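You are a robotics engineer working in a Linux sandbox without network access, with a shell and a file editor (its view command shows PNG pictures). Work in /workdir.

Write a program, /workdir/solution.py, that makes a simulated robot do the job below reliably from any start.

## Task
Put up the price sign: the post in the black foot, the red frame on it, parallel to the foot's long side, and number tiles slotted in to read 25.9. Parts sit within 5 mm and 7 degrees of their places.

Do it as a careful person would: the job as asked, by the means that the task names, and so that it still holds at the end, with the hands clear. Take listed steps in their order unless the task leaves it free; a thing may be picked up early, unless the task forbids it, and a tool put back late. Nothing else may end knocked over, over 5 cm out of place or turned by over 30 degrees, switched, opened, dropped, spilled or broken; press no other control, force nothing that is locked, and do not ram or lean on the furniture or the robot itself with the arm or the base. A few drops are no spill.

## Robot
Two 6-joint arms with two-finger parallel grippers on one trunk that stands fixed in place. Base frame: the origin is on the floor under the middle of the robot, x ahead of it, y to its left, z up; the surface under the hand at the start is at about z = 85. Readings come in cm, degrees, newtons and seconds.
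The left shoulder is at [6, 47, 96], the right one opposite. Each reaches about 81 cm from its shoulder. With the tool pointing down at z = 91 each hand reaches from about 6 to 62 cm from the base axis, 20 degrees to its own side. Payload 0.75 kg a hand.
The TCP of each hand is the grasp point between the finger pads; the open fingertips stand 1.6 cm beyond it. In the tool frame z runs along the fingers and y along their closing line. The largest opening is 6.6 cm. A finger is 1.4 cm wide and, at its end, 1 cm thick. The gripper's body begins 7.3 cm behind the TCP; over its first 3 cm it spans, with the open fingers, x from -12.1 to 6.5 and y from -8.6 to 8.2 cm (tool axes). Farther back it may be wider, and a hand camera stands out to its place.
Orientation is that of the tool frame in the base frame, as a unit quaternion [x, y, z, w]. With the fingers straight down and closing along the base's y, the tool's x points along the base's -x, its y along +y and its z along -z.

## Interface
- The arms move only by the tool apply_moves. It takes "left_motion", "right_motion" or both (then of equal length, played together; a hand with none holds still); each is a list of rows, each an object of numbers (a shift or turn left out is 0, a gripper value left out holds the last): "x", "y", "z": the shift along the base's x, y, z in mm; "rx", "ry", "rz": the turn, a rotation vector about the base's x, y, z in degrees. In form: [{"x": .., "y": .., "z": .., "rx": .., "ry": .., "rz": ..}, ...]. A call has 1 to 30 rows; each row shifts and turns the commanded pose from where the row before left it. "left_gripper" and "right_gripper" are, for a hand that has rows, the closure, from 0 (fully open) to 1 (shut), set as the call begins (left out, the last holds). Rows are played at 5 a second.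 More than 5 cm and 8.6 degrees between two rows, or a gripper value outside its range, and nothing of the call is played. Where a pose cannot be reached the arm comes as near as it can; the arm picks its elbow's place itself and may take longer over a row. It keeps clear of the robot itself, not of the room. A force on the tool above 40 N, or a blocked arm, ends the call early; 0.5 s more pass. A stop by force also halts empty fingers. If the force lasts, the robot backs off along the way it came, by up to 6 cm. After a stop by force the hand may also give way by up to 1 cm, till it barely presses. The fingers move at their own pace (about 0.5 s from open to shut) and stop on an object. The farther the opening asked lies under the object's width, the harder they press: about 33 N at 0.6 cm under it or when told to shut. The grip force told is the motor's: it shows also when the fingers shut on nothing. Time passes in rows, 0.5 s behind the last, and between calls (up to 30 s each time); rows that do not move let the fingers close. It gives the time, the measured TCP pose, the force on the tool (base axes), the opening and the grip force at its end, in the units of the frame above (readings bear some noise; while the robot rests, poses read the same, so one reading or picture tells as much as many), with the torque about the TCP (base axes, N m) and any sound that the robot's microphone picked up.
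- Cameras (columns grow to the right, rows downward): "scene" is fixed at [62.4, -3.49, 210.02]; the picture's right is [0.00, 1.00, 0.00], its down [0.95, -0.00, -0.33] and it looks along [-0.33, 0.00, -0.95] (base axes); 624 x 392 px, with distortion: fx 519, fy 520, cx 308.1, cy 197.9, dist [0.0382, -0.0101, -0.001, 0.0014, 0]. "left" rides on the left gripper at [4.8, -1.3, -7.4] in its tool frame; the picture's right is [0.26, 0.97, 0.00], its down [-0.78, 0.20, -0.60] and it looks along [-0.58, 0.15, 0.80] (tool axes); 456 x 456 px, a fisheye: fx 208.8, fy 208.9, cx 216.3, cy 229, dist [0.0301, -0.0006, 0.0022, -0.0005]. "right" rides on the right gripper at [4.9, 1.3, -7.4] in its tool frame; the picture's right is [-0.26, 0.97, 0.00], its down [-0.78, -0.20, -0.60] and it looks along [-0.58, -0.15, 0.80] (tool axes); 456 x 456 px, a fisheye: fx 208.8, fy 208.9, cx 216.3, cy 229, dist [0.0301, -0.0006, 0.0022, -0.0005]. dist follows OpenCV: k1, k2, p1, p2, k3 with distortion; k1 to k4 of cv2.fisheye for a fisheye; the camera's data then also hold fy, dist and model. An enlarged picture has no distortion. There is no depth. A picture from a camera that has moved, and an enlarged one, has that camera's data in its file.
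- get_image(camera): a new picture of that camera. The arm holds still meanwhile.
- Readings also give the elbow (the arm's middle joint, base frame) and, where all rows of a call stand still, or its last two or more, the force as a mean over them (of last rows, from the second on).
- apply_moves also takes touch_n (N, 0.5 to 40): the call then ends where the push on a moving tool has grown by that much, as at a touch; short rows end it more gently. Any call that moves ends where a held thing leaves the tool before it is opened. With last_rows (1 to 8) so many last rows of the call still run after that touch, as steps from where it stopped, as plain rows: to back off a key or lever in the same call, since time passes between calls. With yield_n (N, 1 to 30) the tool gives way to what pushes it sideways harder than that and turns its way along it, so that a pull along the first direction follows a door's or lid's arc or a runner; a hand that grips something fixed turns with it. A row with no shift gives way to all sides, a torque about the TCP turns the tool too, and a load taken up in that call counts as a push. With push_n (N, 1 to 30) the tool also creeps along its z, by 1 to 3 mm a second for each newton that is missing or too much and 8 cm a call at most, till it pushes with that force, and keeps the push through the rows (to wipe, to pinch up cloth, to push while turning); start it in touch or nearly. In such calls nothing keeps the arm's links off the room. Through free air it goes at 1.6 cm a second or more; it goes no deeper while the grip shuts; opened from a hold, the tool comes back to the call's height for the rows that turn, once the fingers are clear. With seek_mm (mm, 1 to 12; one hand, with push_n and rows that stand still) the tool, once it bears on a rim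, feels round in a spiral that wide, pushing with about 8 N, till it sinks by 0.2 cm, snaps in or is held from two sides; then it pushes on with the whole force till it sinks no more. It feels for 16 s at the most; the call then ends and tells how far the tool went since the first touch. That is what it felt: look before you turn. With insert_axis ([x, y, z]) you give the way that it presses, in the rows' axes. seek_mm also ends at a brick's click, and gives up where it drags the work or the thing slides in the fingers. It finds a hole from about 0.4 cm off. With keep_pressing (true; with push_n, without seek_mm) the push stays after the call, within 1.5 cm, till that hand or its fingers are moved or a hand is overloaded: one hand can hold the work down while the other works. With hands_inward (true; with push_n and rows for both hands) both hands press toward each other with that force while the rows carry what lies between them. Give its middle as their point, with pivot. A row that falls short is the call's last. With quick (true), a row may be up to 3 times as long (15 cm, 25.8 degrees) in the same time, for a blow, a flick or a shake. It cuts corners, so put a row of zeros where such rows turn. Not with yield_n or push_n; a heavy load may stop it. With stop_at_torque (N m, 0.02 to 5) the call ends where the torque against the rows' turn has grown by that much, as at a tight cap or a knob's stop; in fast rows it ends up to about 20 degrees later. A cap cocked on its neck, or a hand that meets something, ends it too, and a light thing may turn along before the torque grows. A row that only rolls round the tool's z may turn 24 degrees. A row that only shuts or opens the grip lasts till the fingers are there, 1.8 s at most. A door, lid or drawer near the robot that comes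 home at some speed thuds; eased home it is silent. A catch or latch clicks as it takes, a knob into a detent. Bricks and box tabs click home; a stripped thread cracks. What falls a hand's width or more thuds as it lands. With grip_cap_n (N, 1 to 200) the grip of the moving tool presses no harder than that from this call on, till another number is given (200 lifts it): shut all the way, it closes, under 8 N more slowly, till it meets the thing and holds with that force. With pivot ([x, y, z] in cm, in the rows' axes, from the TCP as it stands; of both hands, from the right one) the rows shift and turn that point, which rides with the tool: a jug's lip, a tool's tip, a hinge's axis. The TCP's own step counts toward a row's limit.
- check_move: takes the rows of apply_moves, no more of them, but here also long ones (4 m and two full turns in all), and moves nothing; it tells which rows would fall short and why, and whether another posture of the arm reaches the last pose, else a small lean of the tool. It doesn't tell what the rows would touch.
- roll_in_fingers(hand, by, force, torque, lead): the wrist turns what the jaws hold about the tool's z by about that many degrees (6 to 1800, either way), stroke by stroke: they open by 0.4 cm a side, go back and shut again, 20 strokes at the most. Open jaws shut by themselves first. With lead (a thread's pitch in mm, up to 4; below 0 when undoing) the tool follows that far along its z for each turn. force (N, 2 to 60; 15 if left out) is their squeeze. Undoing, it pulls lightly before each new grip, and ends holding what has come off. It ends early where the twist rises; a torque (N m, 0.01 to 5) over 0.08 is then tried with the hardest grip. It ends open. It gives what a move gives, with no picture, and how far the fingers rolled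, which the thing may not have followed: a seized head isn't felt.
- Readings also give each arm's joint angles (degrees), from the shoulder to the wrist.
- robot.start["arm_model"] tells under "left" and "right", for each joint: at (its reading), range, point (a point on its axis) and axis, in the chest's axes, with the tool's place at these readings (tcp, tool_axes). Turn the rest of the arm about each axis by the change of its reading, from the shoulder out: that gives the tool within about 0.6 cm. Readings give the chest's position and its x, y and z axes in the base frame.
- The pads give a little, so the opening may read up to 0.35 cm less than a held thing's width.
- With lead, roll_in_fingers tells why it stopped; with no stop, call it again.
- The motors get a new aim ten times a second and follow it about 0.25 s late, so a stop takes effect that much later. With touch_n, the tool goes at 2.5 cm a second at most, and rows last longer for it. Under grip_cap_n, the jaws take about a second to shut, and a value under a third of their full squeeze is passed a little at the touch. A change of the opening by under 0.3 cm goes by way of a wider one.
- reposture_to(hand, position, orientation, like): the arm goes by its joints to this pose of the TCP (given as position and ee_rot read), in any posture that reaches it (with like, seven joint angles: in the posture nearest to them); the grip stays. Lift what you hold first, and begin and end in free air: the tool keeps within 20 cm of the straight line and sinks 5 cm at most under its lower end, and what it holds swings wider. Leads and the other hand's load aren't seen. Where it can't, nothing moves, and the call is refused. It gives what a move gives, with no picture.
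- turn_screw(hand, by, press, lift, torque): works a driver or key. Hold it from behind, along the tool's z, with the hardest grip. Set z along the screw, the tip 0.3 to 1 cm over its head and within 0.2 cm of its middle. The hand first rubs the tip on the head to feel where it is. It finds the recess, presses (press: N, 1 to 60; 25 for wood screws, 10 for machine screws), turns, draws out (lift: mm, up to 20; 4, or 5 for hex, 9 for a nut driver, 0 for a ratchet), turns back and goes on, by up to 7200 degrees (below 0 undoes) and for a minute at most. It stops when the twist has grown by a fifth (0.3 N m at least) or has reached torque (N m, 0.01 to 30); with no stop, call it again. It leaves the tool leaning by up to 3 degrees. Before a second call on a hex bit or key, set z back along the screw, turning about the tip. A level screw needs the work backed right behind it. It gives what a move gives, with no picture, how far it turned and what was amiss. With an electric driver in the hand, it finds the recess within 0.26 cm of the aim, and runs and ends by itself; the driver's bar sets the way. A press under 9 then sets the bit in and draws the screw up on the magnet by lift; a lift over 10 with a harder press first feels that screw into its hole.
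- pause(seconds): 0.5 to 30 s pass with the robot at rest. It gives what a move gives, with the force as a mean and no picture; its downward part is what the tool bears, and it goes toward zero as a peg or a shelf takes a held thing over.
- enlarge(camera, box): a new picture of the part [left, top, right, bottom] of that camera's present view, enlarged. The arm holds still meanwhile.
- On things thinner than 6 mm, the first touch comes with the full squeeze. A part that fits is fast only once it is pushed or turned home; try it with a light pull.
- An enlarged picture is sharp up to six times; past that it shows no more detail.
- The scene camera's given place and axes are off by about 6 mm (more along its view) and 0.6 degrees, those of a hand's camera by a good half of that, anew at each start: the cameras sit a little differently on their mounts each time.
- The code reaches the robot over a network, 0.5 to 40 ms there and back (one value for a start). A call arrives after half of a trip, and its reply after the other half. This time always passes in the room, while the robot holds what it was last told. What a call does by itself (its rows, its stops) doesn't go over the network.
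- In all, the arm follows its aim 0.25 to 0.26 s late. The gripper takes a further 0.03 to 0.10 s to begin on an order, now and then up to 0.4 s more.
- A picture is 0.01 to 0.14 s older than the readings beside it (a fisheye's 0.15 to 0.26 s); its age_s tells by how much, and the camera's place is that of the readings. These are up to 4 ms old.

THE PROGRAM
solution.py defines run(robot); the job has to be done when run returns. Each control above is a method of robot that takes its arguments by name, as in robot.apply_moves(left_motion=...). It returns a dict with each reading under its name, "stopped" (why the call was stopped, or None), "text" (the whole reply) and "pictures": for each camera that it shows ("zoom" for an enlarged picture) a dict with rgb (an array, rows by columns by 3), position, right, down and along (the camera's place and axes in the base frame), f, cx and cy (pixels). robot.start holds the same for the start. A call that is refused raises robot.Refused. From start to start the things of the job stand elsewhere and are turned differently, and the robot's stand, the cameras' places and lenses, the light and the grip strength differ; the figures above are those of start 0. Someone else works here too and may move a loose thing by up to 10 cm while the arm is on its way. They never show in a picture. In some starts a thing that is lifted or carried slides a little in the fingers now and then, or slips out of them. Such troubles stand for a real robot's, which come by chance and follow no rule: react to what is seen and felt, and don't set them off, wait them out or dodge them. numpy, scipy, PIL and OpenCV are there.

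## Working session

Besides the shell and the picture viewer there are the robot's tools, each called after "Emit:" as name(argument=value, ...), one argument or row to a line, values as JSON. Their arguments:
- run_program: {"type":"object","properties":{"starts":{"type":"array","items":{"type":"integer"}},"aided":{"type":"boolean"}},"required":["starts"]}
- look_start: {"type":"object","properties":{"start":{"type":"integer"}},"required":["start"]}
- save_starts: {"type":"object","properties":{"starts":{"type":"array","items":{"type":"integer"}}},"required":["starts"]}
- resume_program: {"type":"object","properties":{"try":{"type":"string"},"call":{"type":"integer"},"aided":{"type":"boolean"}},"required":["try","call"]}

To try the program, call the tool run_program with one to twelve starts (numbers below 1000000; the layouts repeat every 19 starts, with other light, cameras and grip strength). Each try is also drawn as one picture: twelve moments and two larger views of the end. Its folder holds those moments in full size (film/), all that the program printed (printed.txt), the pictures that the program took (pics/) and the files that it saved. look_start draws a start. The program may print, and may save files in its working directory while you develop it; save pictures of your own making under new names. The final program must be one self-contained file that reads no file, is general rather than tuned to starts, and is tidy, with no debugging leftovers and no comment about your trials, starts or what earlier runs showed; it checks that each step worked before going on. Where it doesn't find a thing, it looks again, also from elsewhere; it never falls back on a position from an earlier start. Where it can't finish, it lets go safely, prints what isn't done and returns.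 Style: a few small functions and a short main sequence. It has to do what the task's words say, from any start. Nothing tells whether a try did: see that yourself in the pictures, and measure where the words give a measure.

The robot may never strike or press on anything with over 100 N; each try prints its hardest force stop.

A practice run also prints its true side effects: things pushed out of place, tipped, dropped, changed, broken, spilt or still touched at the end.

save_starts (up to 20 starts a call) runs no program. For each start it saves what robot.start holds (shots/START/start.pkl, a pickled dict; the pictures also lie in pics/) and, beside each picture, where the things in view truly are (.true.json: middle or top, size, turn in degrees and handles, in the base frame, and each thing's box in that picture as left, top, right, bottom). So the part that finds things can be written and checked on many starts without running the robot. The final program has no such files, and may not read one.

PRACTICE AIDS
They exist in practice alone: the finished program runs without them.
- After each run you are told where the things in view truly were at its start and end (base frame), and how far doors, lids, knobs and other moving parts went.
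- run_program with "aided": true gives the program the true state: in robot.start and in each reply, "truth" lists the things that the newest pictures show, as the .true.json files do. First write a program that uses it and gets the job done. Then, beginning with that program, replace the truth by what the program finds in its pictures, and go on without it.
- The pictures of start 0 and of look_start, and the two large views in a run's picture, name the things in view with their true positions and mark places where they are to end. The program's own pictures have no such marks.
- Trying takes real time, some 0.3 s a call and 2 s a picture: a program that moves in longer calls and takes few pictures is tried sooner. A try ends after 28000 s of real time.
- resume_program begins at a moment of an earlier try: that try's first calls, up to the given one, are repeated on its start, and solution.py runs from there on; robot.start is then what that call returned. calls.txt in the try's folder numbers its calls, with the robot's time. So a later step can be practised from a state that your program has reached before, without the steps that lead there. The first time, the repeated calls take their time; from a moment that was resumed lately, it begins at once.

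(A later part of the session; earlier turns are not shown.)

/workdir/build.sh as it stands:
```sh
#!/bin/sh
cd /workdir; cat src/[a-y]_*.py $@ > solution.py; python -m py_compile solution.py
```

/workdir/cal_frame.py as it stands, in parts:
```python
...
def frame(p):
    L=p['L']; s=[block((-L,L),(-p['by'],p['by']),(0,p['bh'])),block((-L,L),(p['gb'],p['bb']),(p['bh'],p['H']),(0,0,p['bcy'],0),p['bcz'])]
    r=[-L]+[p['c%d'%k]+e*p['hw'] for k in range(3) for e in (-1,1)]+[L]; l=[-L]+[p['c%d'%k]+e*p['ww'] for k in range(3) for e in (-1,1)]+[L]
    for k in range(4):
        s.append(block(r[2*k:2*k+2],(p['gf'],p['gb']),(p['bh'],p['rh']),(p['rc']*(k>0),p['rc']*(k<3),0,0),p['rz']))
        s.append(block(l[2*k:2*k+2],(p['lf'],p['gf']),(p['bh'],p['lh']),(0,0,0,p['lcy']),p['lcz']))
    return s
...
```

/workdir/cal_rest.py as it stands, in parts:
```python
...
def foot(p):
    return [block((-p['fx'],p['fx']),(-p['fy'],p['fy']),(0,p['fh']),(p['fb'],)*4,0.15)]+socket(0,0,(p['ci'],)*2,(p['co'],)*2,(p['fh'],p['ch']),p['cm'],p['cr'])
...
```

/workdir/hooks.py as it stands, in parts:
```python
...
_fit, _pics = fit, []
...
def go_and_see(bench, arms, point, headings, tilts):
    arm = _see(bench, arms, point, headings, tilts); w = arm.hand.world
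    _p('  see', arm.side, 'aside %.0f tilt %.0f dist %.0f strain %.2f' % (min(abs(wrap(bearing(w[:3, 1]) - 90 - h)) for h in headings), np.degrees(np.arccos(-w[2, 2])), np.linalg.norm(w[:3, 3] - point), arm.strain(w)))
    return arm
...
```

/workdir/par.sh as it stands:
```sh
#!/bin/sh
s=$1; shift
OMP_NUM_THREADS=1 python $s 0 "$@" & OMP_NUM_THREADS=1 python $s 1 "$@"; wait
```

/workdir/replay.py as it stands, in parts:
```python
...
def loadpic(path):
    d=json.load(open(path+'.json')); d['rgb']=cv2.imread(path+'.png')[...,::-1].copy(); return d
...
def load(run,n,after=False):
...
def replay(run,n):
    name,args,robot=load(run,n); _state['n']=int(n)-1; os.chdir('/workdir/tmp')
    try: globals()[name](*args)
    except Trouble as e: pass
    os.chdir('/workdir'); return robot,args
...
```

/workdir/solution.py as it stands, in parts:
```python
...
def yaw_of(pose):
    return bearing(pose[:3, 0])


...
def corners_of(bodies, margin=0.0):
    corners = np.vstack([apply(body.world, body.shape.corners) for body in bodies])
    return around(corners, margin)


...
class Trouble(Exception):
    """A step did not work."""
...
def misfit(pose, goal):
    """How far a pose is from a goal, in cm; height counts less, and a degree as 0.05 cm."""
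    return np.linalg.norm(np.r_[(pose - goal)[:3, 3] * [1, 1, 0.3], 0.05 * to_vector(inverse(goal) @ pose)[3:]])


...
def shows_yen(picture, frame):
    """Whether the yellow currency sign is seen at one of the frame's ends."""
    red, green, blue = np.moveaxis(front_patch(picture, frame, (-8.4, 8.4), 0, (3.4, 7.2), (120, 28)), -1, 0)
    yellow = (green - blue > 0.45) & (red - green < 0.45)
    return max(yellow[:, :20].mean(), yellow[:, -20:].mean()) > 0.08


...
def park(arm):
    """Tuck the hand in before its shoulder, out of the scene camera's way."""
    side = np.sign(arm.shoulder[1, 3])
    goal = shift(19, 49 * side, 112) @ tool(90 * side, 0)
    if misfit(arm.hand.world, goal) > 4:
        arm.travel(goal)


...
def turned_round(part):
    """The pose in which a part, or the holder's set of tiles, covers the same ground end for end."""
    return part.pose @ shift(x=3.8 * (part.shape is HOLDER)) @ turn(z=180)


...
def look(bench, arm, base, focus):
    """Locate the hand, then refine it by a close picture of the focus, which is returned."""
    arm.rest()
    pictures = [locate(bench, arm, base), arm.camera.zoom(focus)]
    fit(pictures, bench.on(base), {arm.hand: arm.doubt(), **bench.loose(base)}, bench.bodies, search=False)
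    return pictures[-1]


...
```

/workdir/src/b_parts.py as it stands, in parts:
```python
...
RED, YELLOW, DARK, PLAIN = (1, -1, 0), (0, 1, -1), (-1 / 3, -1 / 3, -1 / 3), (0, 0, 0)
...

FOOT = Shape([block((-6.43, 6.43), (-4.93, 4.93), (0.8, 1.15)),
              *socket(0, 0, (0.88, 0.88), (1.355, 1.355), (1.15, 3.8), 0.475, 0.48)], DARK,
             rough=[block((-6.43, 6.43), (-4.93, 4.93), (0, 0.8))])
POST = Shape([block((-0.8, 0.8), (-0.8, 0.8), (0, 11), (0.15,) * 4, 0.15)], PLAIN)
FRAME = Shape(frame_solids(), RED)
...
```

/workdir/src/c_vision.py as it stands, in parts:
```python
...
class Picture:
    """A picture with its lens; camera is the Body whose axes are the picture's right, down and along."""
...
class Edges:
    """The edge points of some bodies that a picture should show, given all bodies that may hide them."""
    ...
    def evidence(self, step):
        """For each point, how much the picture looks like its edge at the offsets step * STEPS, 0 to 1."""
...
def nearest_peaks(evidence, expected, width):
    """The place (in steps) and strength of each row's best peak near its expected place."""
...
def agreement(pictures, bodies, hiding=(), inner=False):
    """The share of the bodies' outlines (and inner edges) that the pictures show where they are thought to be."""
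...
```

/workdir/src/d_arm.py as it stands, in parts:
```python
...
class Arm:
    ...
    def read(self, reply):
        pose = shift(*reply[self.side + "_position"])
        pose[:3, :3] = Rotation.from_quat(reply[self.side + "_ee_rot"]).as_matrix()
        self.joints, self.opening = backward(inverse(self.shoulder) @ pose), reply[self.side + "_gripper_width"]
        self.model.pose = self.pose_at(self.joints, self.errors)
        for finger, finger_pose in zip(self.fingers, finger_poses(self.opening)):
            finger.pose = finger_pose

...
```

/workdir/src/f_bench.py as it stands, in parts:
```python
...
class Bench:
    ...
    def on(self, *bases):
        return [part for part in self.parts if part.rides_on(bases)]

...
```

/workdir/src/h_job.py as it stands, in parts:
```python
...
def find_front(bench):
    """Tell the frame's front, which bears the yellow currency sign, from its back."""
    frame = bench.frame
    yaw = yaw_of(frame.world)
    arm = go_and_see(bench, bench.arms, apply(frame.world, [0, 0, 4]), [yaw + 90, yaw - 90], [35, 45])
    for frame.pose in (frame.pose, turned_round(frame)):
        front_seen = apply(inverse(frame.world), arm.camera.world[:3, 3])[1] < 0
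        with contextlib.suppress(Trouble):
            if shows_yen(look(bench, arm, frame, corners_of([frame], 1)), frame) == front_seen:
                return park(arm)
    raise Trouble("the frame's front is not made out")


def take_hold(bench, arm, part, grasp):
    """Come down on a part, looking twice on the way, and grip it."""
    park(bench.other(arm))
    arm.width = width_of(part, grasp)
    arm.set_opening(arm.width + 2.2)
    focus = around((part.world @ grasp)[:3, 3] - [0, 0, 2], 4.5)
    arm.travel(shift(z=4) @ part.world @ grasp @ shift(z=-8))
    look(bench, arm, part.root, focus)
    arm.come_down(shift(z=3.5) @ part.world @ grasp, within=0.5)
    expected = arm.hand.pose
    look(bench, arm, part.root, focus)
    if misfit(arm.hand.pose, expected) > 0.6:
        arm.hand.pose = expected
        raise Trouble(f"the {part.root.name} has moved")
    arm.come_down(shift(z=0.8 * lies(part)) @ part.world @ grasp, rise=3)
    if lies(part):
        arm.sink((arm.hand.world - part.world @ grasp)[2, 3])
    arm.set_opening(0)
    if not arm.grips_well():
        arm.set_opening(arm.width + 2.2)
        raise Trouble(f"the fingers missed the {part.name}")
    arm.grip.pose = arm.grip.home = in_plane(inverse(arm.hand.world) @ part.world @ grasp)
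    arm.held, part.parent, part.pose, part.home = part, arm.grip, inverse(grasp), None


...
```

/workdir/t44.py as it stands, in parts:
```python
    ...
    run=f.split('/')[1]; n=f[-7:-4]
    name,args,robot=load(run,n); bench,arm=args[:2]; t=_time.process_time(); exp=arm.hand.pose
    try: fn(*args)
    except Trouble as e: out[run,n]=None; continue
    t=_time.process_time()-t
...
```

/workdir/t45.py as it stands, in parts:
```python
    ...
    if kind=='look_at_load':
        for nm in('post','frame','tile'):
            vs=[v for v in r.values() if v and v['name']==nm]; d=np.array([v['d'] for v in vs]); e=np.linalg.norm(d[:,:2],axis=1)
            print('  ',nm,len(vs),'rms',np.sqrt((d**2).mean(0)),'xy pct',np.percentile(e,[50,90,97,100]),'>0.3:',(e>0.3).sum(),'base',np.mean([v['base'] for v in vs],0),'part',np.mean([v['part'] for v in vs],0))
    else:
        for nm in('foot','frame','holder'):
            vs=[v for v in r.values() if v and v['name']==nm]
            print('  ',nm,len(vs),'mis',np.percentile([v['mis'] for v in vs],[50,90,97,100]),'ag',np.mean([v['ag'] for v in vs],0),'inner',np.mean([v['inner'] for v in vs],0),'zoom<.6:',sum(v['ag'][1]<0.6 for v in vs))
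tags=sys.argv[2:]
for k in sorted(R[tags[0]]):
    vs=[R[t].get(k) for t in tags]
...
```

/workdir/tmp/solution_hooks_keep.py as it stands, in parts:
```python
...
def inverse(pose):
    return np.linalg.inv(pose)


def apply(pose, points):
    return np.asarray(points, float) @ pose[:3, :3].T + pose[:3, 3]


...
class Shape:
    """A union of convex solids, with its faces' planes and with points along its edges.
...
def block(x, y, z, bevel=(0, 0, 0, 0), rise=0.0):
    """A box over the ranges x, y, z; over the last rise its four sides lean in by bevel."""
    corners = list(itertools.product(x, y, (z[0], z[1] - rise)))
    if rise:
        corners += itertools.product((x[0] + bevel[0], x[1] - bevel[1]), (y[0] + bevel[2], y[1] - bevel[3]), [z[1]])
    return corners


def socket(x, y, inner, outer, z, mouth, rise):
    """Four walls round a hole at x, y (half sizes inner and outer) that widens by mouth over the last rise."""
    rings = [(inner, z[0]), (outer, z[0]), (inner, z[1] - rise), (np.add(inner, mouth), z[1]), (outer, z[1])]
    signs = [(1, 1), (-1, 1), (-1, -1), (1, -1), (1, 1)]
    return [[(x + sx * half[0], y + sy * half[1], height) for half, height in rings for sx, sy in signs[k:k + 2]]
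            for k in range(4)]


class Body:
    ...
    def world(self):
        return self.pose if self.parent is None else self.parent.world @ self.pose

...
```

```bash
cd /workdir; cp -r src old/src11; python - <<'E'
p='src/b_parts.py'; s=open(p).read()
old=s[s.index("FOOT = Shape("):s.index("POST = Shape(")]
new='''FOOT = Shape([[(x * (6.22 + 0.18 * z), y * (4.72 + 0.18 * z), z) for x, y, z in block((-1, 1), (-1, 1), (0, 1.15))],
              *socket(0, 0, (0.88, 0.88), (1.355, 1.355), (1.15, 3.8), 0.475, 0.48)], DARK)
'''
open(p,'w').write(s.replace(old,new))
E
python replay.py 044_start158 5 27 28 32 33 37 38 42 43; (./par.sh t44.py look fr '04[123]_*'; python t45.py look rk fr) > tmp/o_look 2>&1 &
sleep 540; cat tmp/o_look
```

```text
[0 0s] s005 look left foot [ 0.45 -0.92 -0.68 -0.66 -4.01  4.61] 97/94
[0 0s] s027 look left foot [ 0.71 -0.28 -0.34  0.24 -1.64  0.23] 98/100
[0 0s] s028 look left foot [ 1.02 -0.24  0.02  0.40 -1.36  0.72] 62/70
[0 0s] s032 look left foot [ 0.65 -0.12 -0.29  0.19 -1.63  0.28] 99/98
[0 0s] s033 look left foot [ 1.01 -0.10  0.03  0.29 -1.52  0.61] 59/67
[0 0s] s037 look left foot [-0.17 -0.03 -0.03 -0.38  0.65  0.25] 98/100
[0 0s] s038 look left foot [ 0.58  0.05  0.00  0.07 -0.40  0.58] 96/100
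[0 0s] s042 look left foot [ 0.72 -0.36  0.36 -1.73 -0.01 -0.37] 97/100
[0 0s] s043 look left foot [ 0.75 -0.55  0.15 -1.08  0.37  0.16] 88/58
rk n 692 troubles 11 cpu 1.37
   foot 278 mis [0.26 0.86 1.39 2.65] ag [0.87 0.90] inner [0.84 0.80] zoom<.6: 6
   frame 114 mis [0.21 0.63 0.95 1.17] ag [0.87 0.93] inner [0.85 0.91] zoom<.6: 3
   holder 289 mis [0.13 0.37 0.55 1.37] ag [0.83 0.89] inner [0.86 0.83] zoom<.6: 2
fr n 692 troubles 12 cpu 1.15
   foot 277 mis [0.26 0.90 1.44 2.30] ag [0.86 0.88] inner [0.84 0.81] zoom<.6: 10
   frame 114 mis [0.21 0.63 0.95 1.17] ag [0.87 0.93] inner [0.85 0.91] zoom<.6: 3
   holder 289 mis [0.13 0.37 0.55 1.37] ag [0.83 0.89] inner [0.86 0.83] zoom<.6: 2
('041_start121', '007') foot [ 0.29  0.16 -0.10] [0.66 0.56] [ 0.86  0.37 -0.19] [0.83 0.77]
('041_start121', '013') foot [ 0.64 -0.33 -0.03] [0.62 0.78] [ 0.26 -0.33  0.12] [0.58 0.66]
('041_start129', '010') foot [-0.12 -0.01 -0.26] [0.83 0.69] [-0.24 -0.05  0.19] [0.68 0.64]
('041_start129', '011') foot [-0.13  0.00 -0.29] [0.88 0.80] [-0.20 -0.02  0.05] [0.65 0.91]
('041_start131', '007') foot [ 0.02  0.85 -0.02] [0.75 0.61] [ 0.57  0.44 -0.53] [0.84 0.81]
('041_start132', '010') foot [-0.18 -0.25  0.00] [0.92 0.77] [-0.17 -0.28  0.53] [0.80 0.73]
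('041_start133', '007') foot [0.06 0.36 0.43] [0.61 0.66] [0.65 0.65 0.03] [0.75 0.85]
('041_start133', '014') foot [-0.18 -0.09  0.05] [0.91 0.94] [-0.32  0.22  0.28] [0.87 0.87]
('041_start134', '007') foot [0.16 0.68 0.19] [0.73 0.62] [0.60 0.77 0.02] [0.85 0.81]
('041_start135', '007') foot [0.25 0.21 0.41] [0.84 0.71] [ 0.55  0.12 -0.03] [0.84 0.88]
('041_start135', '016') foot [0.42 0.31 0.18] [0.89 0.82] [ 0.37 -0.16 -0.27] [0.85 0.81]
('041_start137', '015') foot [-0.37 -0.28  0.14] [0.77 0.61] [-0.02 -0.14  0.35] [0.84 0.84]
('042_start138', '005') foot [-0.10 -0.61 -0.45] [0.78 0.61] [ 0.25 -0.62 -0.50] [0.75 0.74]
('042_start139', '015') foot [ 0.24 -0.21 -0.19] [0.84 0.66] [ 0.20 -0.29  0.15] [0.87 0.67]
('042_start139', '026') foot [ 0.14 -0.05 -0.53] [0.97 0.68] [ 0.21  0.07 -0.12] [0.96 0.83]
('042_start141', '007') foot [-0.04  0.53  0.58] [0.82 0.70] [0.23 0.11 0.13] [0.83 0.73]
('042_start141', '010') foot [ 0.22  0.05 -0.55] [0.80 0.58] [ 0.29  0.06 -0.07] [0.71 0.58]
('042_start141', '011') foot [ 0.18  0.05 -0.46] [0.79 0.58] [ 0.11  0.04 -0.08] [0.74 0.82]
('042_start142', '007') foot [0.92 0.96 0.15] [0.80 0.62] [1.07 1.41 0.00] [0.82 0.58]
('042_start142', '012') foot [ 0.17  0.18 -0.30] [0.75 0.56] [0.10 0.13 0.14] [0.75 0.82]
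('042_start143', '007') foot [-1.93  1.82  0.01] [0.77 0.75] [-1.16  1.98 -0.17] [0.91 0.74]
('042_start143', '011') foot [ 0.40 -0.22 -0.21] [0.82 0.44] [ 0.31 -0.22  0.10] [0.69 0.62]
('042_start144', '005') foot [ 0.00 -0.95  0.58] [0.78 0.73] [-0.04 -0.82  0.11] [0.84 0.74]
('042_start144', '007') foot [-0.51  0.44 -0.53] [0.59 0.59] [ 0.46  0.64 -0.22] [0.82 0.88]
('042_start144', '025') foot [0.08 0.14 0.07] [0.86 0.87] [ 0.39 -0.01 -0.12] [0.86 0.90]
('042_start146', '007') foot [ 0.73  0.23 -0.02] [0.82 0.73] [ 1.25 -0.25 -0.46] [0.85 0.81]
('042_start146', '011') foot [ 0.19 -0.16 -0.06] [0.80 0.71] [ 0.11 -0.15  0.26] [0.75 0.82]
('042_start160', '007') foot [1.17 0.50 0.40] [0.82 0.79] [ 1.18  0.49 -0.02] [0.86 0.86]
('042_start160', '023') foot [0.29 0.10 0.55] [0.81 0.87] [ 0.30 -0.07 -0.20] [0.83 0.83]
('043_start147', '008') foot [-1.45 -0.28  0.01] [0.72 0.69] [-0.40 -0.54 -0.20] [0.78 0.81]
('043_start148', '012') foot [-0.13  0.04 -0.47] [0.85 0.62] [-0.21  0.01  0.01] [0.73 0.71]
('043_start148', '013') foot [-0.22  0.15 -0.50] [0.77 0.68] [-0.29  0.11 -0.16] [0.70 0.79]
('043_start148', '021') foot [-0.05 -0.27  0.25] [0.84 0.73] [-0.10  0.07 -0.21] [0.84 0.61]
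('043_start149', '007') foot [-0.34 -0.09 -0.14] [0.63 0.67] [ 0.35  0.02 -0.28] [0.87 0.81]
('043_start149', '011') foot [ 0.50 -0.00 -0.52] [0.57 0.51] [ 0.16  0.01 -0.15] [0.54 0.48]
('043_start150', '008') foot [-0.66 -0.84  0.25] [0.67 0.69] [-0.05 -1.21  0.12] [0.77 0.87]
('043_start151', '007') foot [-0.09 -0.44  0.61] [0.80 0.72] [-0.29 -0.24  0.25] [0.81 0.55]
('043_start151', '010') foot [-0.00 -0.03 -0.26] [0.82 0.79] [-0.10 -0.02  0.27] [0.77 0.78]
('043_start151', '011') foot [-0.02  0.09 -0.19] [0.77 0.71] [-0.09  0.09  0.11] [0.76 0.75]
('043_start152', '014') foot [-0.35  0.16  0.07] [0.93 0.87] [-0.19 -0.21  0.13] [0.89 0.89]
('043_start154', '006') [True, False]
('043_start156', '006') foot [-0.06  0.03 -0.36] [0.80 0.80] [ 0.10 -0.05  0.26] [0.78 0.76]
('043_start156', '011') foot [0.24 0.60 0.07] [0.67 0.63] [-0.49  0.43  0.22] [0.88 0.72]
('043_start156', '012') foot [-0.17  0.61  0.03] [0.71 0.70] [-0.77  0.63  0.38] [0.73 0.71]
('043_start157', '009') foot [-0.48  0.65 -0.63] [0.62 0.62] [ 0.53  0.45 -0.36] [0.82 0.76]
('043_start160', '006') foot [1.39 0.74 0.29] [0.81 0.80] [ 1.44  0.80 -0.09] [0.84 0.87]
('043_start160', '008') foot [-0.15  0.60  0.72] [0.89 0.69] [0.15 0.32 0.29] [0.85 0.68]
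('043_start160', '017') foot [ 0.08  0.18 -0.33] [0.91 0.59] [0.14 0.18 0.00] [0.90 0.65]
```

```bash
cd /workdir; python - <<'E'
p='src/b_parts.py'; s=open(p).read()
old=s[s.index("FOOT = Shape("):s.index("POST = Shape(")]
new='''FOOT = Shape([block((-6.43, 6.43), (-4.93, 4.93), (0.17, 1.15)),
              *socket(0, 0, (0.88, 0.88), (1.355, 1.355), (1.15, 3.8), 0.475, 0.48)], DARK)
'''
open(p,'w').write(s.replace(old,new))
s=open('t44.py').read()
s=s.replace("bench,arm=args[:2]; t=","bench,arm=args[:2]\n    if os.environ.get('ONLY') and os.environ['ONLY']!=(args[2].name if kind=='look' else arm.held.name): continue\n    t=")
open('t44.py','w').write(s)
s=open('t45.py').read()
s=s.replace("for nm in('post','frame','tile'):\n","for nm in [n for n in('post','frame','tile') if any(v and v['name']==n for v in r.values())]:\n").replace("for nm in('foot','frame','holder'):\n","for nm in [n for n in('foot','frame','holder') if any(v and v['name']==n for v in r.values())]:\n")
s=s.replace("for k in sorted(R[tags[0]]):","for k in sorted(R[tags[-1]]):")
open('t45.py','w').write(s)
E
python replay.py 044_start158 5 27 28 32 33 37 38 42 43; ONLY=foot ./par.sh t44.py look bl '04[123]_*'; python t45.py look rk bl
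```

```text
[0 0s] s005 look left foot [-1.16 -0.62 -1.05  0.55  0.72  3.15] 85/61
[0 0s] s027 look left foot [ 0.32 -0.24 -0.13  0.43  0.35  0.25] 68/47
[0 0s] s028 look left foot [ 1.06 -0.23 -0.14  0.34 -0.63  0.75] 78/75
[0 0s] s032 look left foot [ 0.05 -0.20 -0.02 -0.17  0.07  0.19] 85/100
[0 0s] s033 look left foot [ 1.04 -0.09 -0.13  0.25 -0.76  0.68] 72/73
[0 0s] s037 look left foot [ 0.42 -0.04 -0.14 -0.39 -0.86  0.52] 78/28
[0 0s] s038 look left foot [ 0.98  0.08 -0.07  0.27 -2.46  0.65] 100/100
[0 0s] s042 look left foot [ 0.74 -0.35  0.32 -1.69  0.11 -0.22] 95/100
[0 0s] s043 look left foot [ 0.73 -0.55  0.15 -1.06  0.58  0.03] 88/58
rk n 692 troubles 11 cpu 1.37
   foot 278 mis [0.26 0.86 1.39 2.65] ag [0.87 0.90] inner [0.84 0.80] zoom<.6: 6
   frame 114 mis [0.21 0.63 0.95 1.17] ag [0.87 0.93] inner [0.85 0.91] zoom<.6: 3
   holder 289 mis [0.13 0.37 0.55 1.37] ag [0.83 0.89] inner [0.86 0.83] zoom<.6: 2
bl n 289 troubles 11 cpu 1.23
   foot 278 mis [0.25 0.90 1.52 2.08] ag [0.88 0.88] inner [0.84 0.81] zoom<.6: 6
('041_start121', '007') foot [ 0.29  0.16 -0.10] [0.66 0.56] [ 1.06  0.27 -0.36] [0.78 0.76]
('041_start121', '022') foot [0.64 0.11 0.28] [0.87 0.84] [ 0.62 -0.11 -0.04] [0.84 0.88]
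('041_start126', '005') foot [-0.40  1.57  0.46] [0.86 0.69] [-0.09  1.53 -0.29] [0.86 0.83]
('041_start126', '007') foot [-0.66 -0.48  0.78] [0.84 0.73] [-0.56 -0.68  0.10] [0.77 0.88]
('041_start129', '005') foot [-0.41 -0.14  0.35] [0.77 0.83] [-0.52 -0.11 -0.32] [0.77 0.86]
('041_start129', '007') foot [-0.10 -0.40  0.47] [0.85 0.71] [ 0.18 -0.50 -0.20] [0.84 0.82]
('041_start130', '005') foot [-0.86 -0.57  0.04] [0.86 0.85] [-1.77 -0.68  0.20] [0.67 0.72]
('041_start131', '005') foot [ 0.78 -0.55  0.76] [0.89 0.63] [ 1.05 -0.68 -0.02] [0.86 0.79]
('041_start131', '007') foot [ 0.02  0.85 -0.02] [0.75 0.61] [ 0.61  0.57 -0.54] [0.83 0.79]
('041_start132', '005') foot [ 0.58 -0.29 -0.25] [0.79 0.62] [ 0.72 -0.55 -0.56] [0.83 0.87]
('041_start132', '007') foot [0.06 0.69 0.34] [0.90 0.70] [ 0.36  0.70 -0.36] [0.82 0.85]
('041_start132', '024') foot [-0.11  0.27 -0.02] [0.86 0.84] [ 0.32  0.28 -0.29] [0.83 0.85]
('041_start133', '005') foot [ 0.71 -0.20  0.49] [0.78 0.81] [ 0.71 -0.19 -0.58] [0.80 0.78]
('041_start133', '007') foot [0.06 0.36 0.43] [0.61 0.66] [ 0.64  0.73 -0.41] [0.77 0.89]
('041_start134', '005') foot [ 1.39  0.04 -0.52] [0.86 0.88] [ 0.27 -0.25 -0.45] [0.72 0.70]
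('041_start135', '007') foot [0.25 0.21 0.41] [0.84 0.71] [ 0.53  0.11 -0.51] [0.86 0.83]
('041_start135', '009') foot [ 0.06 -0.49  0.61] [0.83 0.86] [-0.01 -0.35 -0.00] [0.87 0.86]
('041_start135', '016') foot [0.42 0.31 0.18] [0.89 0.82] [ 0.51 -0.02 -0.62] [0.90 0.92]
('041_start136', '007') foot [ 0.11 -0.96  0.94] [0.79 0.62] [ 0.43 -0.78  0.68] [0.71 0.67]
('041_start137', '005') foot [-0.99 -1.63  0.62] [0.78 0.67] [-0.80 -1.64  0.06] [0.76 0.71]
('041_start137', '015') foot [-0.37 -0.28  0.14] [0.77 0.61] [ 0.06 -0.06 -0.19] [0.83 0.80]
('042_start138', '005') foot [-0.10 -0.61 -0.45] [0.78 0.61] [ 0.19 -0.65 -1.02] [0.78 0.84]
('042_start138', '007') foot [-0.03  1.17 -0.08] [0.86 0.85] [-0.02  1.19 -0.44] [0.83 0.82]
('042_start139', '005') foot [-0.77 -0.40 -0.02] [0.83 0.84] [-1.46 -0.08  0.05] [0.76 0.71]
('042_start141', '005') foot [1.21 0.61 0.37] [0.80 0.78] [ 1.21  0.54 -0.14] [0.83 0.82]
('042_start141', '007') foot [-0.04  0.53  0.58] [0.82 0.70] [ 0.32  0.45 -0.24] [0.84 0.90]
('042_start142', '005') foot [ 0.24 -2.05  0.29] [0.84 0.81] [ 0.23 -2.04 -0.49] [0.87 0.83]
('042_start142', '007') foot [0.92 0.96 0.15] [0.80 0.62] [ 1.36  1.27 -0.73] [0.81 0.86]
('042_start143', '005') foot [ 1.41  0.73 -0.38] [0.84 0.84] [ 0.70  0.27 -0.51] [0.75 0.59]
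('042_start143', '007') foot [-1.93  1.82  0.01] [0.77 0.75] [-0.79  1.92 -0.26] [0.90 0.83]
('042_start143', '010') foot [ 0.27 -0.16 -0.00] [0.85 0.57] [ 0.20 -0.08 -0.32] [0.91 0.44]
('042_start144', '005') foot [ 0.00 -0.95  0.58] [0.78 0.73] [ 0.05 -0.95 -0.24] [0.84 0.74]
('042_start144', '007') foot [-0.51  0.44 -0.53] [0.59 0.59] [ 0.47  0.68 -0.64] [0.79 0.92]
('042_start144', '025') foot [0.08 0.14 0.07] [0.86 0.87] [ 0.52 -0.03 -0.21] [0.84 0.88]
('042_start145', '009') foot [ 0.27  0.41 -0.06] [0.79 0.69] [ 0.41  0.42 -0.76] [0.75 0.84]
('042_start146', '005') foot [-0.44 -1.18  0.66] [0.81 0.76] [-0.41 -1.54 -0.14] [0.80 0.87]
('042_start146', '007') foot [ 0.73  0.23 -0.02] [0.82 0.73] [ 1.26 -0.10 -0.89] [0.80 0.83]
('042_start146', '010') foot [ 0.37 -0.20  0.35] [0.78 0.84] [ 0.31 -0.26 -0.09] [0.89 0.76]
('042_start160', '007') foot [1.17 0.50 0.40] [0.82 0.79] [ 1.14  0.45 -0.20] [0.87 0.79]
('042_start160', '015') foot [0.30 0.26 0.09] [0.88 0.80] [ 0.27  0.21 -0.42] [0.88 0.81]
('042_start160', '023') foot [0.29 0.10 0.55] [0.81 0.87] [ 0.21 -0.05 -0.67] [0.87 0.88]
('042_start160', '047') foot [ 0.06 -0.05 -0.00] [0.88 0.83] [ 0.00 -0.09 -0.46] [0.88 0.82]
('042_start163', '005') foot [-0.39  0.61  0.60] [0.78 0.80] [-0.40  0.66  0.01] [0.79 0.82]
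('042_start163', '007') foot [-0.74 -0.04  0.56] [0.83 0.83] [-0.77  0.01  0.15] [0.85 0.87]
('043_start147', '008') foot [-1.45 -0.28  0.01] [0.72 0.69] [-0.40 -0.53 -0.23] [0.78 0.85]
('043_start148', '007') foot [-0.34 -0.71  0.53] [0.75 0.79] [-0.46 -0.74 -0.29] [0.81 0.82]
('043_start148', '009') foot [ 0.15 -0.55  0.42] [0.88 0.65] [ 0.48 -0.65 -0.31] [0.88 0.76]
('043_start148', '021') foot [-0.05 -0.27  0.25] [0.84 0.73] [-0.09  0.07 -0.23] [0.84 0.61]
('043_start149', '007') foot [-0.34 -0.09 -0.14] [0.63 0.67] [ 0.35  0.01 -0.29] [0.87 0.77]
('043_start150', '006') foot [-0.01  0.58  1.25] [0.83 0.83] [-0.09  0.55  0.55] [0.86 0.82]
('043_start150', '008') foot [-0.66 -0.84  0.25] [0.67 0.69] [-0.06 -1.22 -0.00] [0.78 0.80]
('043_start151', '005') foot [-0.21  0.13  0.32] [0.83 0.78] [-0.27  0.08 -0.12] [0.79 0.87]
('043_start151', '007') foot [-0.09 -0.44  0.61] [0.80 0.72] [ 0.02 -0.58 -0.22] [0.84 0.83]
('043_start151', '021') foot [0.18 0.49 0.34] [0.89 0.85] [ 0.20  0.63 -0.11] [0.77 0.86]
('043_start152', '005') foot [0.91 0.68 0.33] [0.80 0.81] [ 0.90  0.71 -0.60] [0.87 0.83]
('043_start152', '007') foot [-0.09  0.80  0.39] [0.88 0.90] [-0.14  0.89  0.08] [0.87 0.94]
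('043_start153', '010') foot [-0.05  0.16  0.13] [0.79 0.44] [ 0.00  0.05 -0.40] [0.91 0.41]
('043_start154', '006') foot [ 0.74 -0.59 -0.14] [0.75 0.67] [ 1.11 -0.72 -0.92] [0.81 0.79]
('043_start154', '008') foot [0.63 0.92 0.08] [0.82 0.87] [ 0.63  1.04 -0.50] [0.81 0.93]
('043_start155', '007') foot [-0.01  0.05  1.48] [0.82 0.83] [-0.01  0.13  0.77] [0.90 0.86]
('043_start156', '011') foot [0.24 0.60 0.07] [0.67 0.63] [-0.46  0.43  0.23] [0.77 0.72]
('043_start156', '012') foot [-0.17  0.61  0.03] [0.71 0.70] [-0.71  0.62  0.09] [0.77 0.65]
('043_start157', '007') foot [-0.57 -0.97  0.36] [0.84 0.82] [-0.64 -0.97 -0.28] [0.88 0.86]
('043_start157', '009') foot [-0.48  0.65 -0.63] [0.62 0.62] [ 0.34  0.51 -0.42] [0.72 0.69]
('043_start160', '006') foot [1.39 0.74 0.29] [0.81 0.80] [ 1.38  0.70 -0.30] [0.82 0.79]
('043_start160', '008') foot [-0.15  0.60  0.72] [0.89 0.69] [ 0.20  0.54 -0.19] [0.85 0.87]
('043_start160', '011') foot [ 0.12  0.30 -0.12] [0.90 0.49] [ 0.32  0.33 -0.59] [0.91 0.56]
```

```bash
cd /workdir; cat > t54.py <<'E'
"""score plate models of the foot on recorded looks, pose refitted with a wide prior"""
exec(open('/workdir/replay.py').read().split("if __name__")[0])
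from replay_fit import *
E
cat > t54.py <<'E'
"""score plate models of the foot on recorded looks, pose refitted with a wide prior"""
exec(open('/workdir/replay.py').read().split("if __name__")[0])
_log=open(os.devnull,'w')
part=int(sys.argv[1])
def shape(rings): return Shape([[(sx*(6.5-a),sy*(5-a),z) for a,z in rings for sx in(-1,1) for sy in(-1,1)],*socket(0, 0, (0.88, 0.88), (1.355, 1.355), (1.15, 3.8), 0.475, 0.48)],DARK)
def score(pics,b):
    out=[]
    for p in pics:
        e=Edges(p,[b.foot],b.bodies); f,s=nearest_peaks(e.evidence(0.5),np.zeros(len(e.owner)),3.0)
        v=s*np.exp(-0.5*(f*0.5/0.8)**2); plate=b.foot.shape.points[e.index][:,:2].__abs__().max(1)>3
        out+=[v[plate&e.outline].mean() if (plate&e.outline).any() else np.nan, v[~plate].mean()]
    return out
cache=f'tmp/footlooks{part}.pkl'
cases=[]
for f in sorted(glob.glob('runs/04[1-4]_*/s*.pkl'))[part::2]:
    rec=pickle.load(open(f,'rb'))
    if rec[0]!='look': continue
    run=f.split('/')[1]; n=f[-7:-4]
    name,args,robot=load(run,n,after=True); b,arm,base=args[:3]
    pics=[r[1] for r in rec[2] if r[1] is not None]
    if base is not b.foot or len(pics)<2 or len(b.on(base))>1: continue
    cases.append((run,n,b,arm,[Picture(loadpic(robot.files[k-1]),arm.camera) for k in pics]))
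wide=[1,1,1,3,3,3]
if os.path.exists(cache): good=pickle.load(open(cache,'rb'))
else:
    good={}
    for run,n,b,arm,pics in cases:
        b.foot.shape=shape([(0.22,0.05),(0.07,1.15)]); arm.hand.home=arm.hand.pose; found=[]; rnd=np.random.default_rng(0); p0=arm.hand.pose
        for k in range(4):
            arm.hand.pose=p0; _fit(pics,[b.foot],{arm.hand:[.5,.5,.5,1.5,1.5,1.5]},b.bodies,search=k>0,scatter=rnd if k>1 else None)
            found.append((np.nanmean(score(pics,b)),arm.hand.pose))
        arm.hand.pose=max(found,key=lambda t:t[0])[1]
        if agreement(pics[1:],[b.foot],b.bodies,True)>0.78: good[run,n]=arm.hand.pose
    pickle.dump(good,open(cache,'wb'))
cases=[c for c in cases if c[:2] in good]
res={}
for rings in eval(sys.argv[2]):
    S=shape(rings); rows=[]
    for run,n,b,arm,pics in cases:
        b.foot.shape=S; arm.hand.pose=arm.hand.home=good[run,n]
        _fit(pics,[b.foot],{arm.hand:wide},b.bodies,search=False)
        eye=apply(inverse(b.foot.world),arm.camera.world[:3,3])
        rows.append([np.degrees(np.arctan2(eye[2],np.hypot(*eye[:2]))),(inverse(good[run,n])@arm.hand.pose)[2,3],*score(pics,b)])
    res[str(rings)]=rows
pickle.dump(res,open(f'tmp/footres{part}.pkl','wb'))
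E
cat > t55.py <<'E'
import pickle,numpy as np
np.set_printoptions(precision=3,suppress=True,linewidth=200,floatmode='fixed')
a,b=(pickle.load(open(f'tmp/footres{k}.pkl','rb')) for k in(0,1))
for k in a:
    r=np.array(a[k]+b[k]); lo=r[:,0]<66
    print('%-52s'%k,len(r),lo.sum(),'oblique',np.nanmean(r[lo,1:],0),'%.3f'%np.nanmean(r[lo,2:]),'steep',np.nanmean(r[~lo,1:],0),'%.3f'%np.nanmean(r[~lo,2:]))
E
time ./par.sh t54.py "[[(.28,0),(.07,1.15)],[(.07,.17),(.07,1.15)],[(.18,.1),(.07,1.15)],[(.3,0),(.05,.45),(.07,1.15)],[(.12,.3),(.07,1.15)],[(.3,0),(0,.4),(0,.9),(.25,1.2)][:3]+[]]"; python t55.py
```

```text
[(0.28, 0), (0.07, 1.15)]                            78 77 oblique [0.047 0.387 0.343 0.466 0.399] 0.398 steep [0.005 0.495 0.381 0.492 0.453] 0.455
[(0.07, 0.17), (0.07, 1.15)]                         78 77 oblique [-0.070  0.338  0.341  0.471  0.395] 0.386 steep [0.007 0.227 0.381 0.647 0.453] 0.427
[(0.18, 0.1), (0.07, 1.15)]                          78 77 oblique [-0.006  0.366  0.343  0.474  0.398] 0.395 steep [0.004 0.335 0.381 0.612 0.453] 0.445
[(0.3, 0), (0.05, 0.45), (0.07, 1.15)]               78 77 oblique [-0.015  0.374  0.345  0.476  0.399] 0.398 steep [0.006 0.242 0.381 0.648 0.453] 0.431
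[(0.12, 0.3), (0.07, 1.15)]                          78 77 oblique [0.002 0.378 0.343 0.471 0.398] 0.397 steep [0.004 0.300 0.381 0.625 0.453] 0.440
[(0.3, 0), (0, 0.4), (0, 0.9)]                       78 77 oblique [-0.005  0.346  0.339  0.435  0.431] 0.388 steep [-0.208  0.424  0.388  0.597  0.462] 0.468
real	2m40.410s
user	4m55.979s
sys	0m6.699s
```

```bash
cd /workdir; python - <<'E'
p='src/b_parts.py'; s=open(p).read()
old=s[s.index("FOOT = Shape("):s.index("POST = Shape(")]
new='''FOOT = Shape([[(x * (6.28 + 0.13 * z), y * (4.78 + 0.13 * z), z) for x, y, z in block((-1, 1), (-1, 1), (0.05, 1.15))],
              *socket(0, 0, (0.88, 0.88), (1.355, 1.355), (1.15, 3.8), 0.475, 0.48)], DARK)
'''
open(p,'w').write(s.replace(old,new))
E
ONLY=foot ./par.sh t44.py look f2 '04[123]_*'; python t45.py look rk fr bl f2 | head -12;  python - <<'E'
import pickle,numpy as np
for tag in('rk','fr','bl','f2'):
    r={}
    for k in(0,1): r.update(pickle.load(open(f'/workdir/tmp/res_look_{tag}_{k}.pkl','rb')))
    f={k:v for k,v in r.items() if v and v['name']=='foot'}
    # consecutive looks (take_hold): difference of hand poses
    d=[]
    for (run,n),v in f.items():
        w=f.get((run,'%03d'%(int(n)+1)))
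        if w and int(n)>8: d.append(w['hand']-v['hand'])
    d=np.array(d); print(tag,len(d),'rms',np.sqrt((d**2).mean(0)).round(2),'mean',d.mean(0).round(2),'max xy',np.sort(np.linalg.norm(d[:,:2],axis=1))[-4:].round(2),'low inner zoom',sum(v['inner'][1]<0.65 for v in f.values()))
E
```

```text
rk n 692 troubles 11 cpu 1.37
   foot 278 mis [0.26 0.86 1.39 2.65] ag [0.87 0.90] inner [0.84 0.80] zoom<.6: 6
   frame 114 mis [0.21 0.63 0.95 1.17] ag [0.87 0.93] inner [0.85 0.91] zoom<.6: 3
   holder 289 mis [0.13 0.37 0.55 1.37] ag [0.83 0.89] inner [0.86 0.83] zoom<.6: 2
fr n 692 troubles 12 cpu 1.15
   foot 277 mis [0.26 0.90 1.44 2.30] ag [0.86 0.88] inner [0.84 0.81] zoom<.6: 10
   frame 114 mis [0.21 0.63 0.95 1.17] ag [0.87 0.93] inner [0.85 0.91] zoom<.6: 3
   holder 289 mis [0.13 0.37 0.55 1.37] ag [0.83 0.89] inner [0.86 0.83] zoom<.6: 2
bl n 289 troubles 11 cpu 1.23
   foot 278 mis [0.25 0.90 1.52 2.08] ag [0.88 0.88] inner [0.84 0.81] zoom<.6: 6
f2 n 289 troubles 11 cpu 1.28
   foot 278 mis [0.25 0.92 1.43 2.11] ag [0.87 0.87] inner [0.84 0.81] zoom<.6: 7
rk 20 rms [0.14 0.09 0.16 0.41 0.44 0.32] mean [ 0.02  0.04 -0.06  0.01 -0.14 -0.04] max xy [0.22 0.27 0.34 0.41] low inner zoom 41
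fr 20 rms [0.15 0.12 0.14 0.43 0.78 0.4 ] mean [-0.1   0.06 -0.   -0.    0.19  0.03] max xy [0.26 0.33 0.34 0.39] low inner zoom 28
bl 20 rms [0.12 0.09 0.17 0.32 0.47 0.27] mean [ 0.02  0.05  0.02  0.08 -0.07 -0.12] max xy [0.2  0.22 0.28 0.31] low inner zoom 30
f2 20 rms [0.15 0.09 0.25 0.37 0.6  0.39] mean [-0.07  0.06  0.02 -0.04  0.05 -0.07] max xy [0.25 0.28 0.31 0.37] low inner zoom 31
```

```bash
cd /workdir; ./par.sh t44.py look_at_load f2 '04[123]_*' & sleep 570
```

```text
(no output)
```

```bash
cd /workdir; sleep 30; pgrep -f t44.py; python t45.py look_at_load rk f2
```

```text
rk n 337 troubles 0 cpu 2.65
   post 69 rms [0.07 0.07 0.13] xy pct [0.07 0.17 0.22 0.24] >0.3: 0 base [0.85 0.98 0.88 0.96] part [0.88 0.90 0.89 0.92]
   frame 73 rms [0.08 0.08 0.17] xy pct [0.08 0.17 0.24 0.32] >0.3: 1 base [0.91 0.93 0.88 0.92] part [0.84 0.81 0.97 0.85]
   tile 195 rms [0.05 0.07 0.08] xy pct [0.07 0.14 0.17 0.27] >0.3: 0 base [0.88 0.86 0.93 0.81] part [0.87 0.86 0.98 0.95]
f2 n 337 troubles 0 cpu 2.58
   post 69 rms [0.07 0.07 0.13] xy pct [0.07 0.16 0.22 0.25] >0.3: 0 base [0.85 0.96 0.88 0.95] part [0.88 0.90 0.90 0.91]
   frame 73 rms [0.09 0.10 0.18] xy pct [0.09 0.24 0.28 0.35] >0.3: 1 base [0.89 0.90 0.88 0.89] part [0.84 0.81 0.97 0.85]
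   tile 195 rms [0.06 0.07 0.08] xy pct [0.07 0.15 0.18 0.26] >0.3: 0 base [0.88 0.86 0.93 0.81] part [0.87 0.86 0.98 0.95]
('043_start152', '018') frame [ 0.25  0.20 -0.15] [ 0.27  0.21 -0.16]
```

```bash
cd /workdir; python - <<'E'
p='src/b_parts.py'; s=open(p).read()
old=s[s.index("FOOT = Shape("):s.index("POST = Shape(")]
new='''FOOT = Shape([[(x * (6.43 - inset), y * (4.93 - inset), z) for inset, z in ((0.23, 0), (0, 0.42), (0, 1.15))
               for x in (-1, 1) for y in (-1, 1)],
              *socket(0, 0, (0.88, 0.88), (1.355, 1.355), (1.15, 3.8), 0.475, 0.48)], DARK)
'''
open(p,'w').write(s.replace(old,new))
E
cat > t56.py <<'E'
import pickle,numpy as np,sys
for tag in sys.argv[1:]:
    r={}
    for k in(0,1): r.update(pickle.load(open(f'/workdir/tmp/res_look_{tag}_{k}.pkl','rb')))
    f={k:v for k,v in r.items() if v and v['name']=='foot'}
    d=[]
    for (run,n),v in f.items():
        w=f.get((run,'%03d'%(int(n)+1)))
        if w and int(n)>8: d.append(w['hand']-v['hand'])
    d=np.array(d); print(tag,len(f),'ag',np.mean([v['ag']+v['inner'] for v in f.values()],0).round(3),'rms',np.sqrt((d**2).mean(0)).round(2),'mean',d.mean(0).round(2),'max xy',np.sort(np.linalg.norm(d[:,:2],axis=1))[-4:].round(2),'low inner zoom',sum(v['inner'][1]<0.65 for v in f.values()))
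E
python replay.py 044_start158 5 27 28 32 33 37 38 42 43; ONLY=frame ./par.sh t44.py look_at_load r3 '04[123]_*'; python t45.py look_at_load rk r3;  ONLY=foot ./par.sh t44.py look r3 '04[123]_*'; python t56.py rk fr bl f2 r3
```

```text
[0 0s] s005 look left foot [ 0.39 -1.04 -0.63 -1.14 -3.81  4.53] 98/88
[0 0s] s027 look left foot [ 0.37 -0.27 -0.17  0.31  0.00  0.23] 71/21
[0 0s] s028 look left foot [ 1.04 -0.24 -0.06  0.22 -1.01  0.64] 61/74
[0 0s] s032 look left foot [ 0.31 -0.12 -0.14  0.21 -0.01  0.30] 72/25
[0 0s] s033 look left foot [ 1.03 -0.11 -0.05  0.14 -1.16  0.57] 63/75
[0 0s] s037 look left foot [-0.16 -0.03 -0.07 -0.39  0.67  0.22] 95/100
[0 0s] s038 look left foot [ 0.96  0.07 -0.01  0.00 -2.57  0.52] 99/98
[0 0s] s042 look left foot [ 0.33 -0.24  0.20 -1.30  1.31  0.19] 95/100
[0 0s] s043 look left foot [ 0.74 -0.55  0.15 -1.07  0.46  0.08] 88/58
rk n 337 troubles 0 cpu 2.65
   post 69 rms [0.07 0.07 0.13] xy pct [0.07 0.17 0.22 0.24] >0.3: 0 base [0.85 0.98 0.88 0.96] part [0.88 0.90 0.89 0.92]
   frame 73 rms [0.08 0.08 0.17] xy pct [0.08 0.17 0.24 0.32] >0.3: 1 base [0.91 0.93 0.88 0.92] part [0.84 0.81 0.97 0.85]
   tile 195 rms [0.05 0.07 0.08] xy pct [0.07 0.14 0.17 0.27] >0.3: 0 base [0.88 0.86 0.93 0.81] part [0.87 0.86 0.98 0.95]
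r3 n 73 troubles 0 cpu 2.13
   frame 73 rms [0.08 0.08 0.18] xy pct [0.08 0.17 0.23 0.28] >0.3: 0 base [0.92 0.94 0.86 0.93] part [0.83 0.81 0.97 0.85]
rk 278 ag [0.868 0.896 0.839 0.801] rms [0.14 0.09 0.16 0.41 0.44 0.32] mean [ 0.02  0.04 -0.06  0.01 -0.14 -0.04] max xy [0.22 0.27 0.34 0.41] low inner zoom 41
fr 277 ag [0.855 0.877 0.843 0.814] rms [0.15 0.12 0.14 0.43 0.78 0.4 ] mean [-0.1   0.06 -0.   -0.    0.19  0.03] max xy [0.26 0.33 0.34 0.39] low inner zoom 28
bl 278 ag [0.883 0.88  0.841 0.815] rms [0.12 0.09 0.17 0.32 0.47 0.27] mean [ 0.02  0.05  0.02  0.08 -0.07 -0.12] max xy [0.2  0.22 0.28 0.31] low inner zoom 30
f2 278 ag [0.866 0.874 0.844 0.813] rms [0.15 0.09 0.25 0.37 0.6  0.39] mean [-0.07  0.06  0.02 -0.04  0.05 -0.07] max xy [0.25 0.28 0.31 0.37] low inner zoom 31
r3 278 ag [0.882 0.899 0.849 0.824] rms [0.12 0.11 0.27 0.32 0.62 0.26] mean [-0.02  0.06 -0.16  0.09  0.21  0.03] max xy [0.23 0.26 0.27 0.34] low inner zoom 27
```

```bash
cd /workdir; diff -r old/src10 src
```

```text
diff -r old/src10/b_parts.py src/b_parts.py
37,39c37,39
< FOOT = Shape([block((-6.43, 6.43), (-4.93, 4.93), (0.8, 1.15)),
<               *socket(0, 0, (0.88, 0.88), (1.355, 1.355), (1.15, 3.8), 0.475, 0.48)], DARK,
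<              rough=[block((-6.43, 6.43), (-4.93, 4.93), (0, 0.8))])
---
> FOOT = Shape([[(x * (6.43 - inset), y * (4.93 - inset), z) for inset, z in ((0.23, 0), (0, 0.42), (0, 1.15))
>                for x in (-1, 1) for y in (-1, 1)],
>               *socket(0, 0, (0.88, 0.88), (1.355, 1.355), (1.15, 3.8), 0.475, 0.48)], DARK)
diff -r old/src10/g_plan.py src/g_plan.py
122c122
<         for heading in range(0, 360, 30) if distance else [0]:
---
>         for heading in np.linspace(0, 360, 2 * distance or int(angle != 0), endpoint=False):
125,127c125,127
<             overhang = max((bench.bare[0] - corners).max(), 0.0)
<             if overhang < 2 and (corners < bench.bare[1] - 1.5).all():
<                 moves.append((price + 0.3 * overhang, [(part, place)]))
---
>             overhang = np.maximum(bench.bare[0] - corners.min(axis=0), 0)
>             if (overhang < np.ptp(corners, axis=0) / 4 - 0.5).all() and (corners < bench.bare[1] - 1.5).all():
>                 moves.append((price + 0.2 * overhang.max(), [(part, place)]))
172c172
<     foot_moves = moves_of(bench, foot, () if bench.post.root is foot else (0, 4, 8, 12), (0, 13, 26, 45, 65, 85))
---
>     foot_moves = moves_of(bench, foot, () if bench.post.root is foot else range(0, 13, 2), (0, 13, 26, 45, 65, 85))
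diff -r old/src10/h_job.py src/h_job.py
184a185
>     raise Trouble("the sign is still out of reach")
```

```bash
cd /workdir; python - <<'E'
p='src/h_job.py'; s=open(p).read()
s=s.replace("    if misfit(arm.hand.pose, expected) > 0.6:\n","    if misfit(arm.hand.pose, expected) > 0.6 + 0.3 * bench.setbacks:\n")
old=s[s.index("    frame = bench.frame\n    yaw = yaw_of(frame.world)"):s.index("def take_hold")]
new='''    frame = bench.frame
    yaw, found = yaw_of(frame.world), frame.pose
    arm = go_and_see(bench, bench.arms, apply(frame.world, [0, 0, 4]), [yaw + 90, yaw - 90], [35, 45])
    for frame.pose in (found, turned_round(frame)):
        front_seen = apply(inverse(frame.world), arm.camera.world[:3, 3])[1] < 0
        with contextlib.suppress(Trouble):
            if shows_yen(look(bench, arm, frame, corners_of([frame], 1)), frame) == front_seen:
                return park(arm)
    frame.pose = found
    raise Trouble("the frame's front is not made out")


'''
s=s.replace(old,new)
open(p,'w').write(s)
E
./build.sh hooks.py; cp -r src old/src12; grep -n "^RESUME\|^DROP\|^BLIND" solution.py
```

```text
1516:RESUME = None
1517:DROP = None
1518:BLIND = False
```

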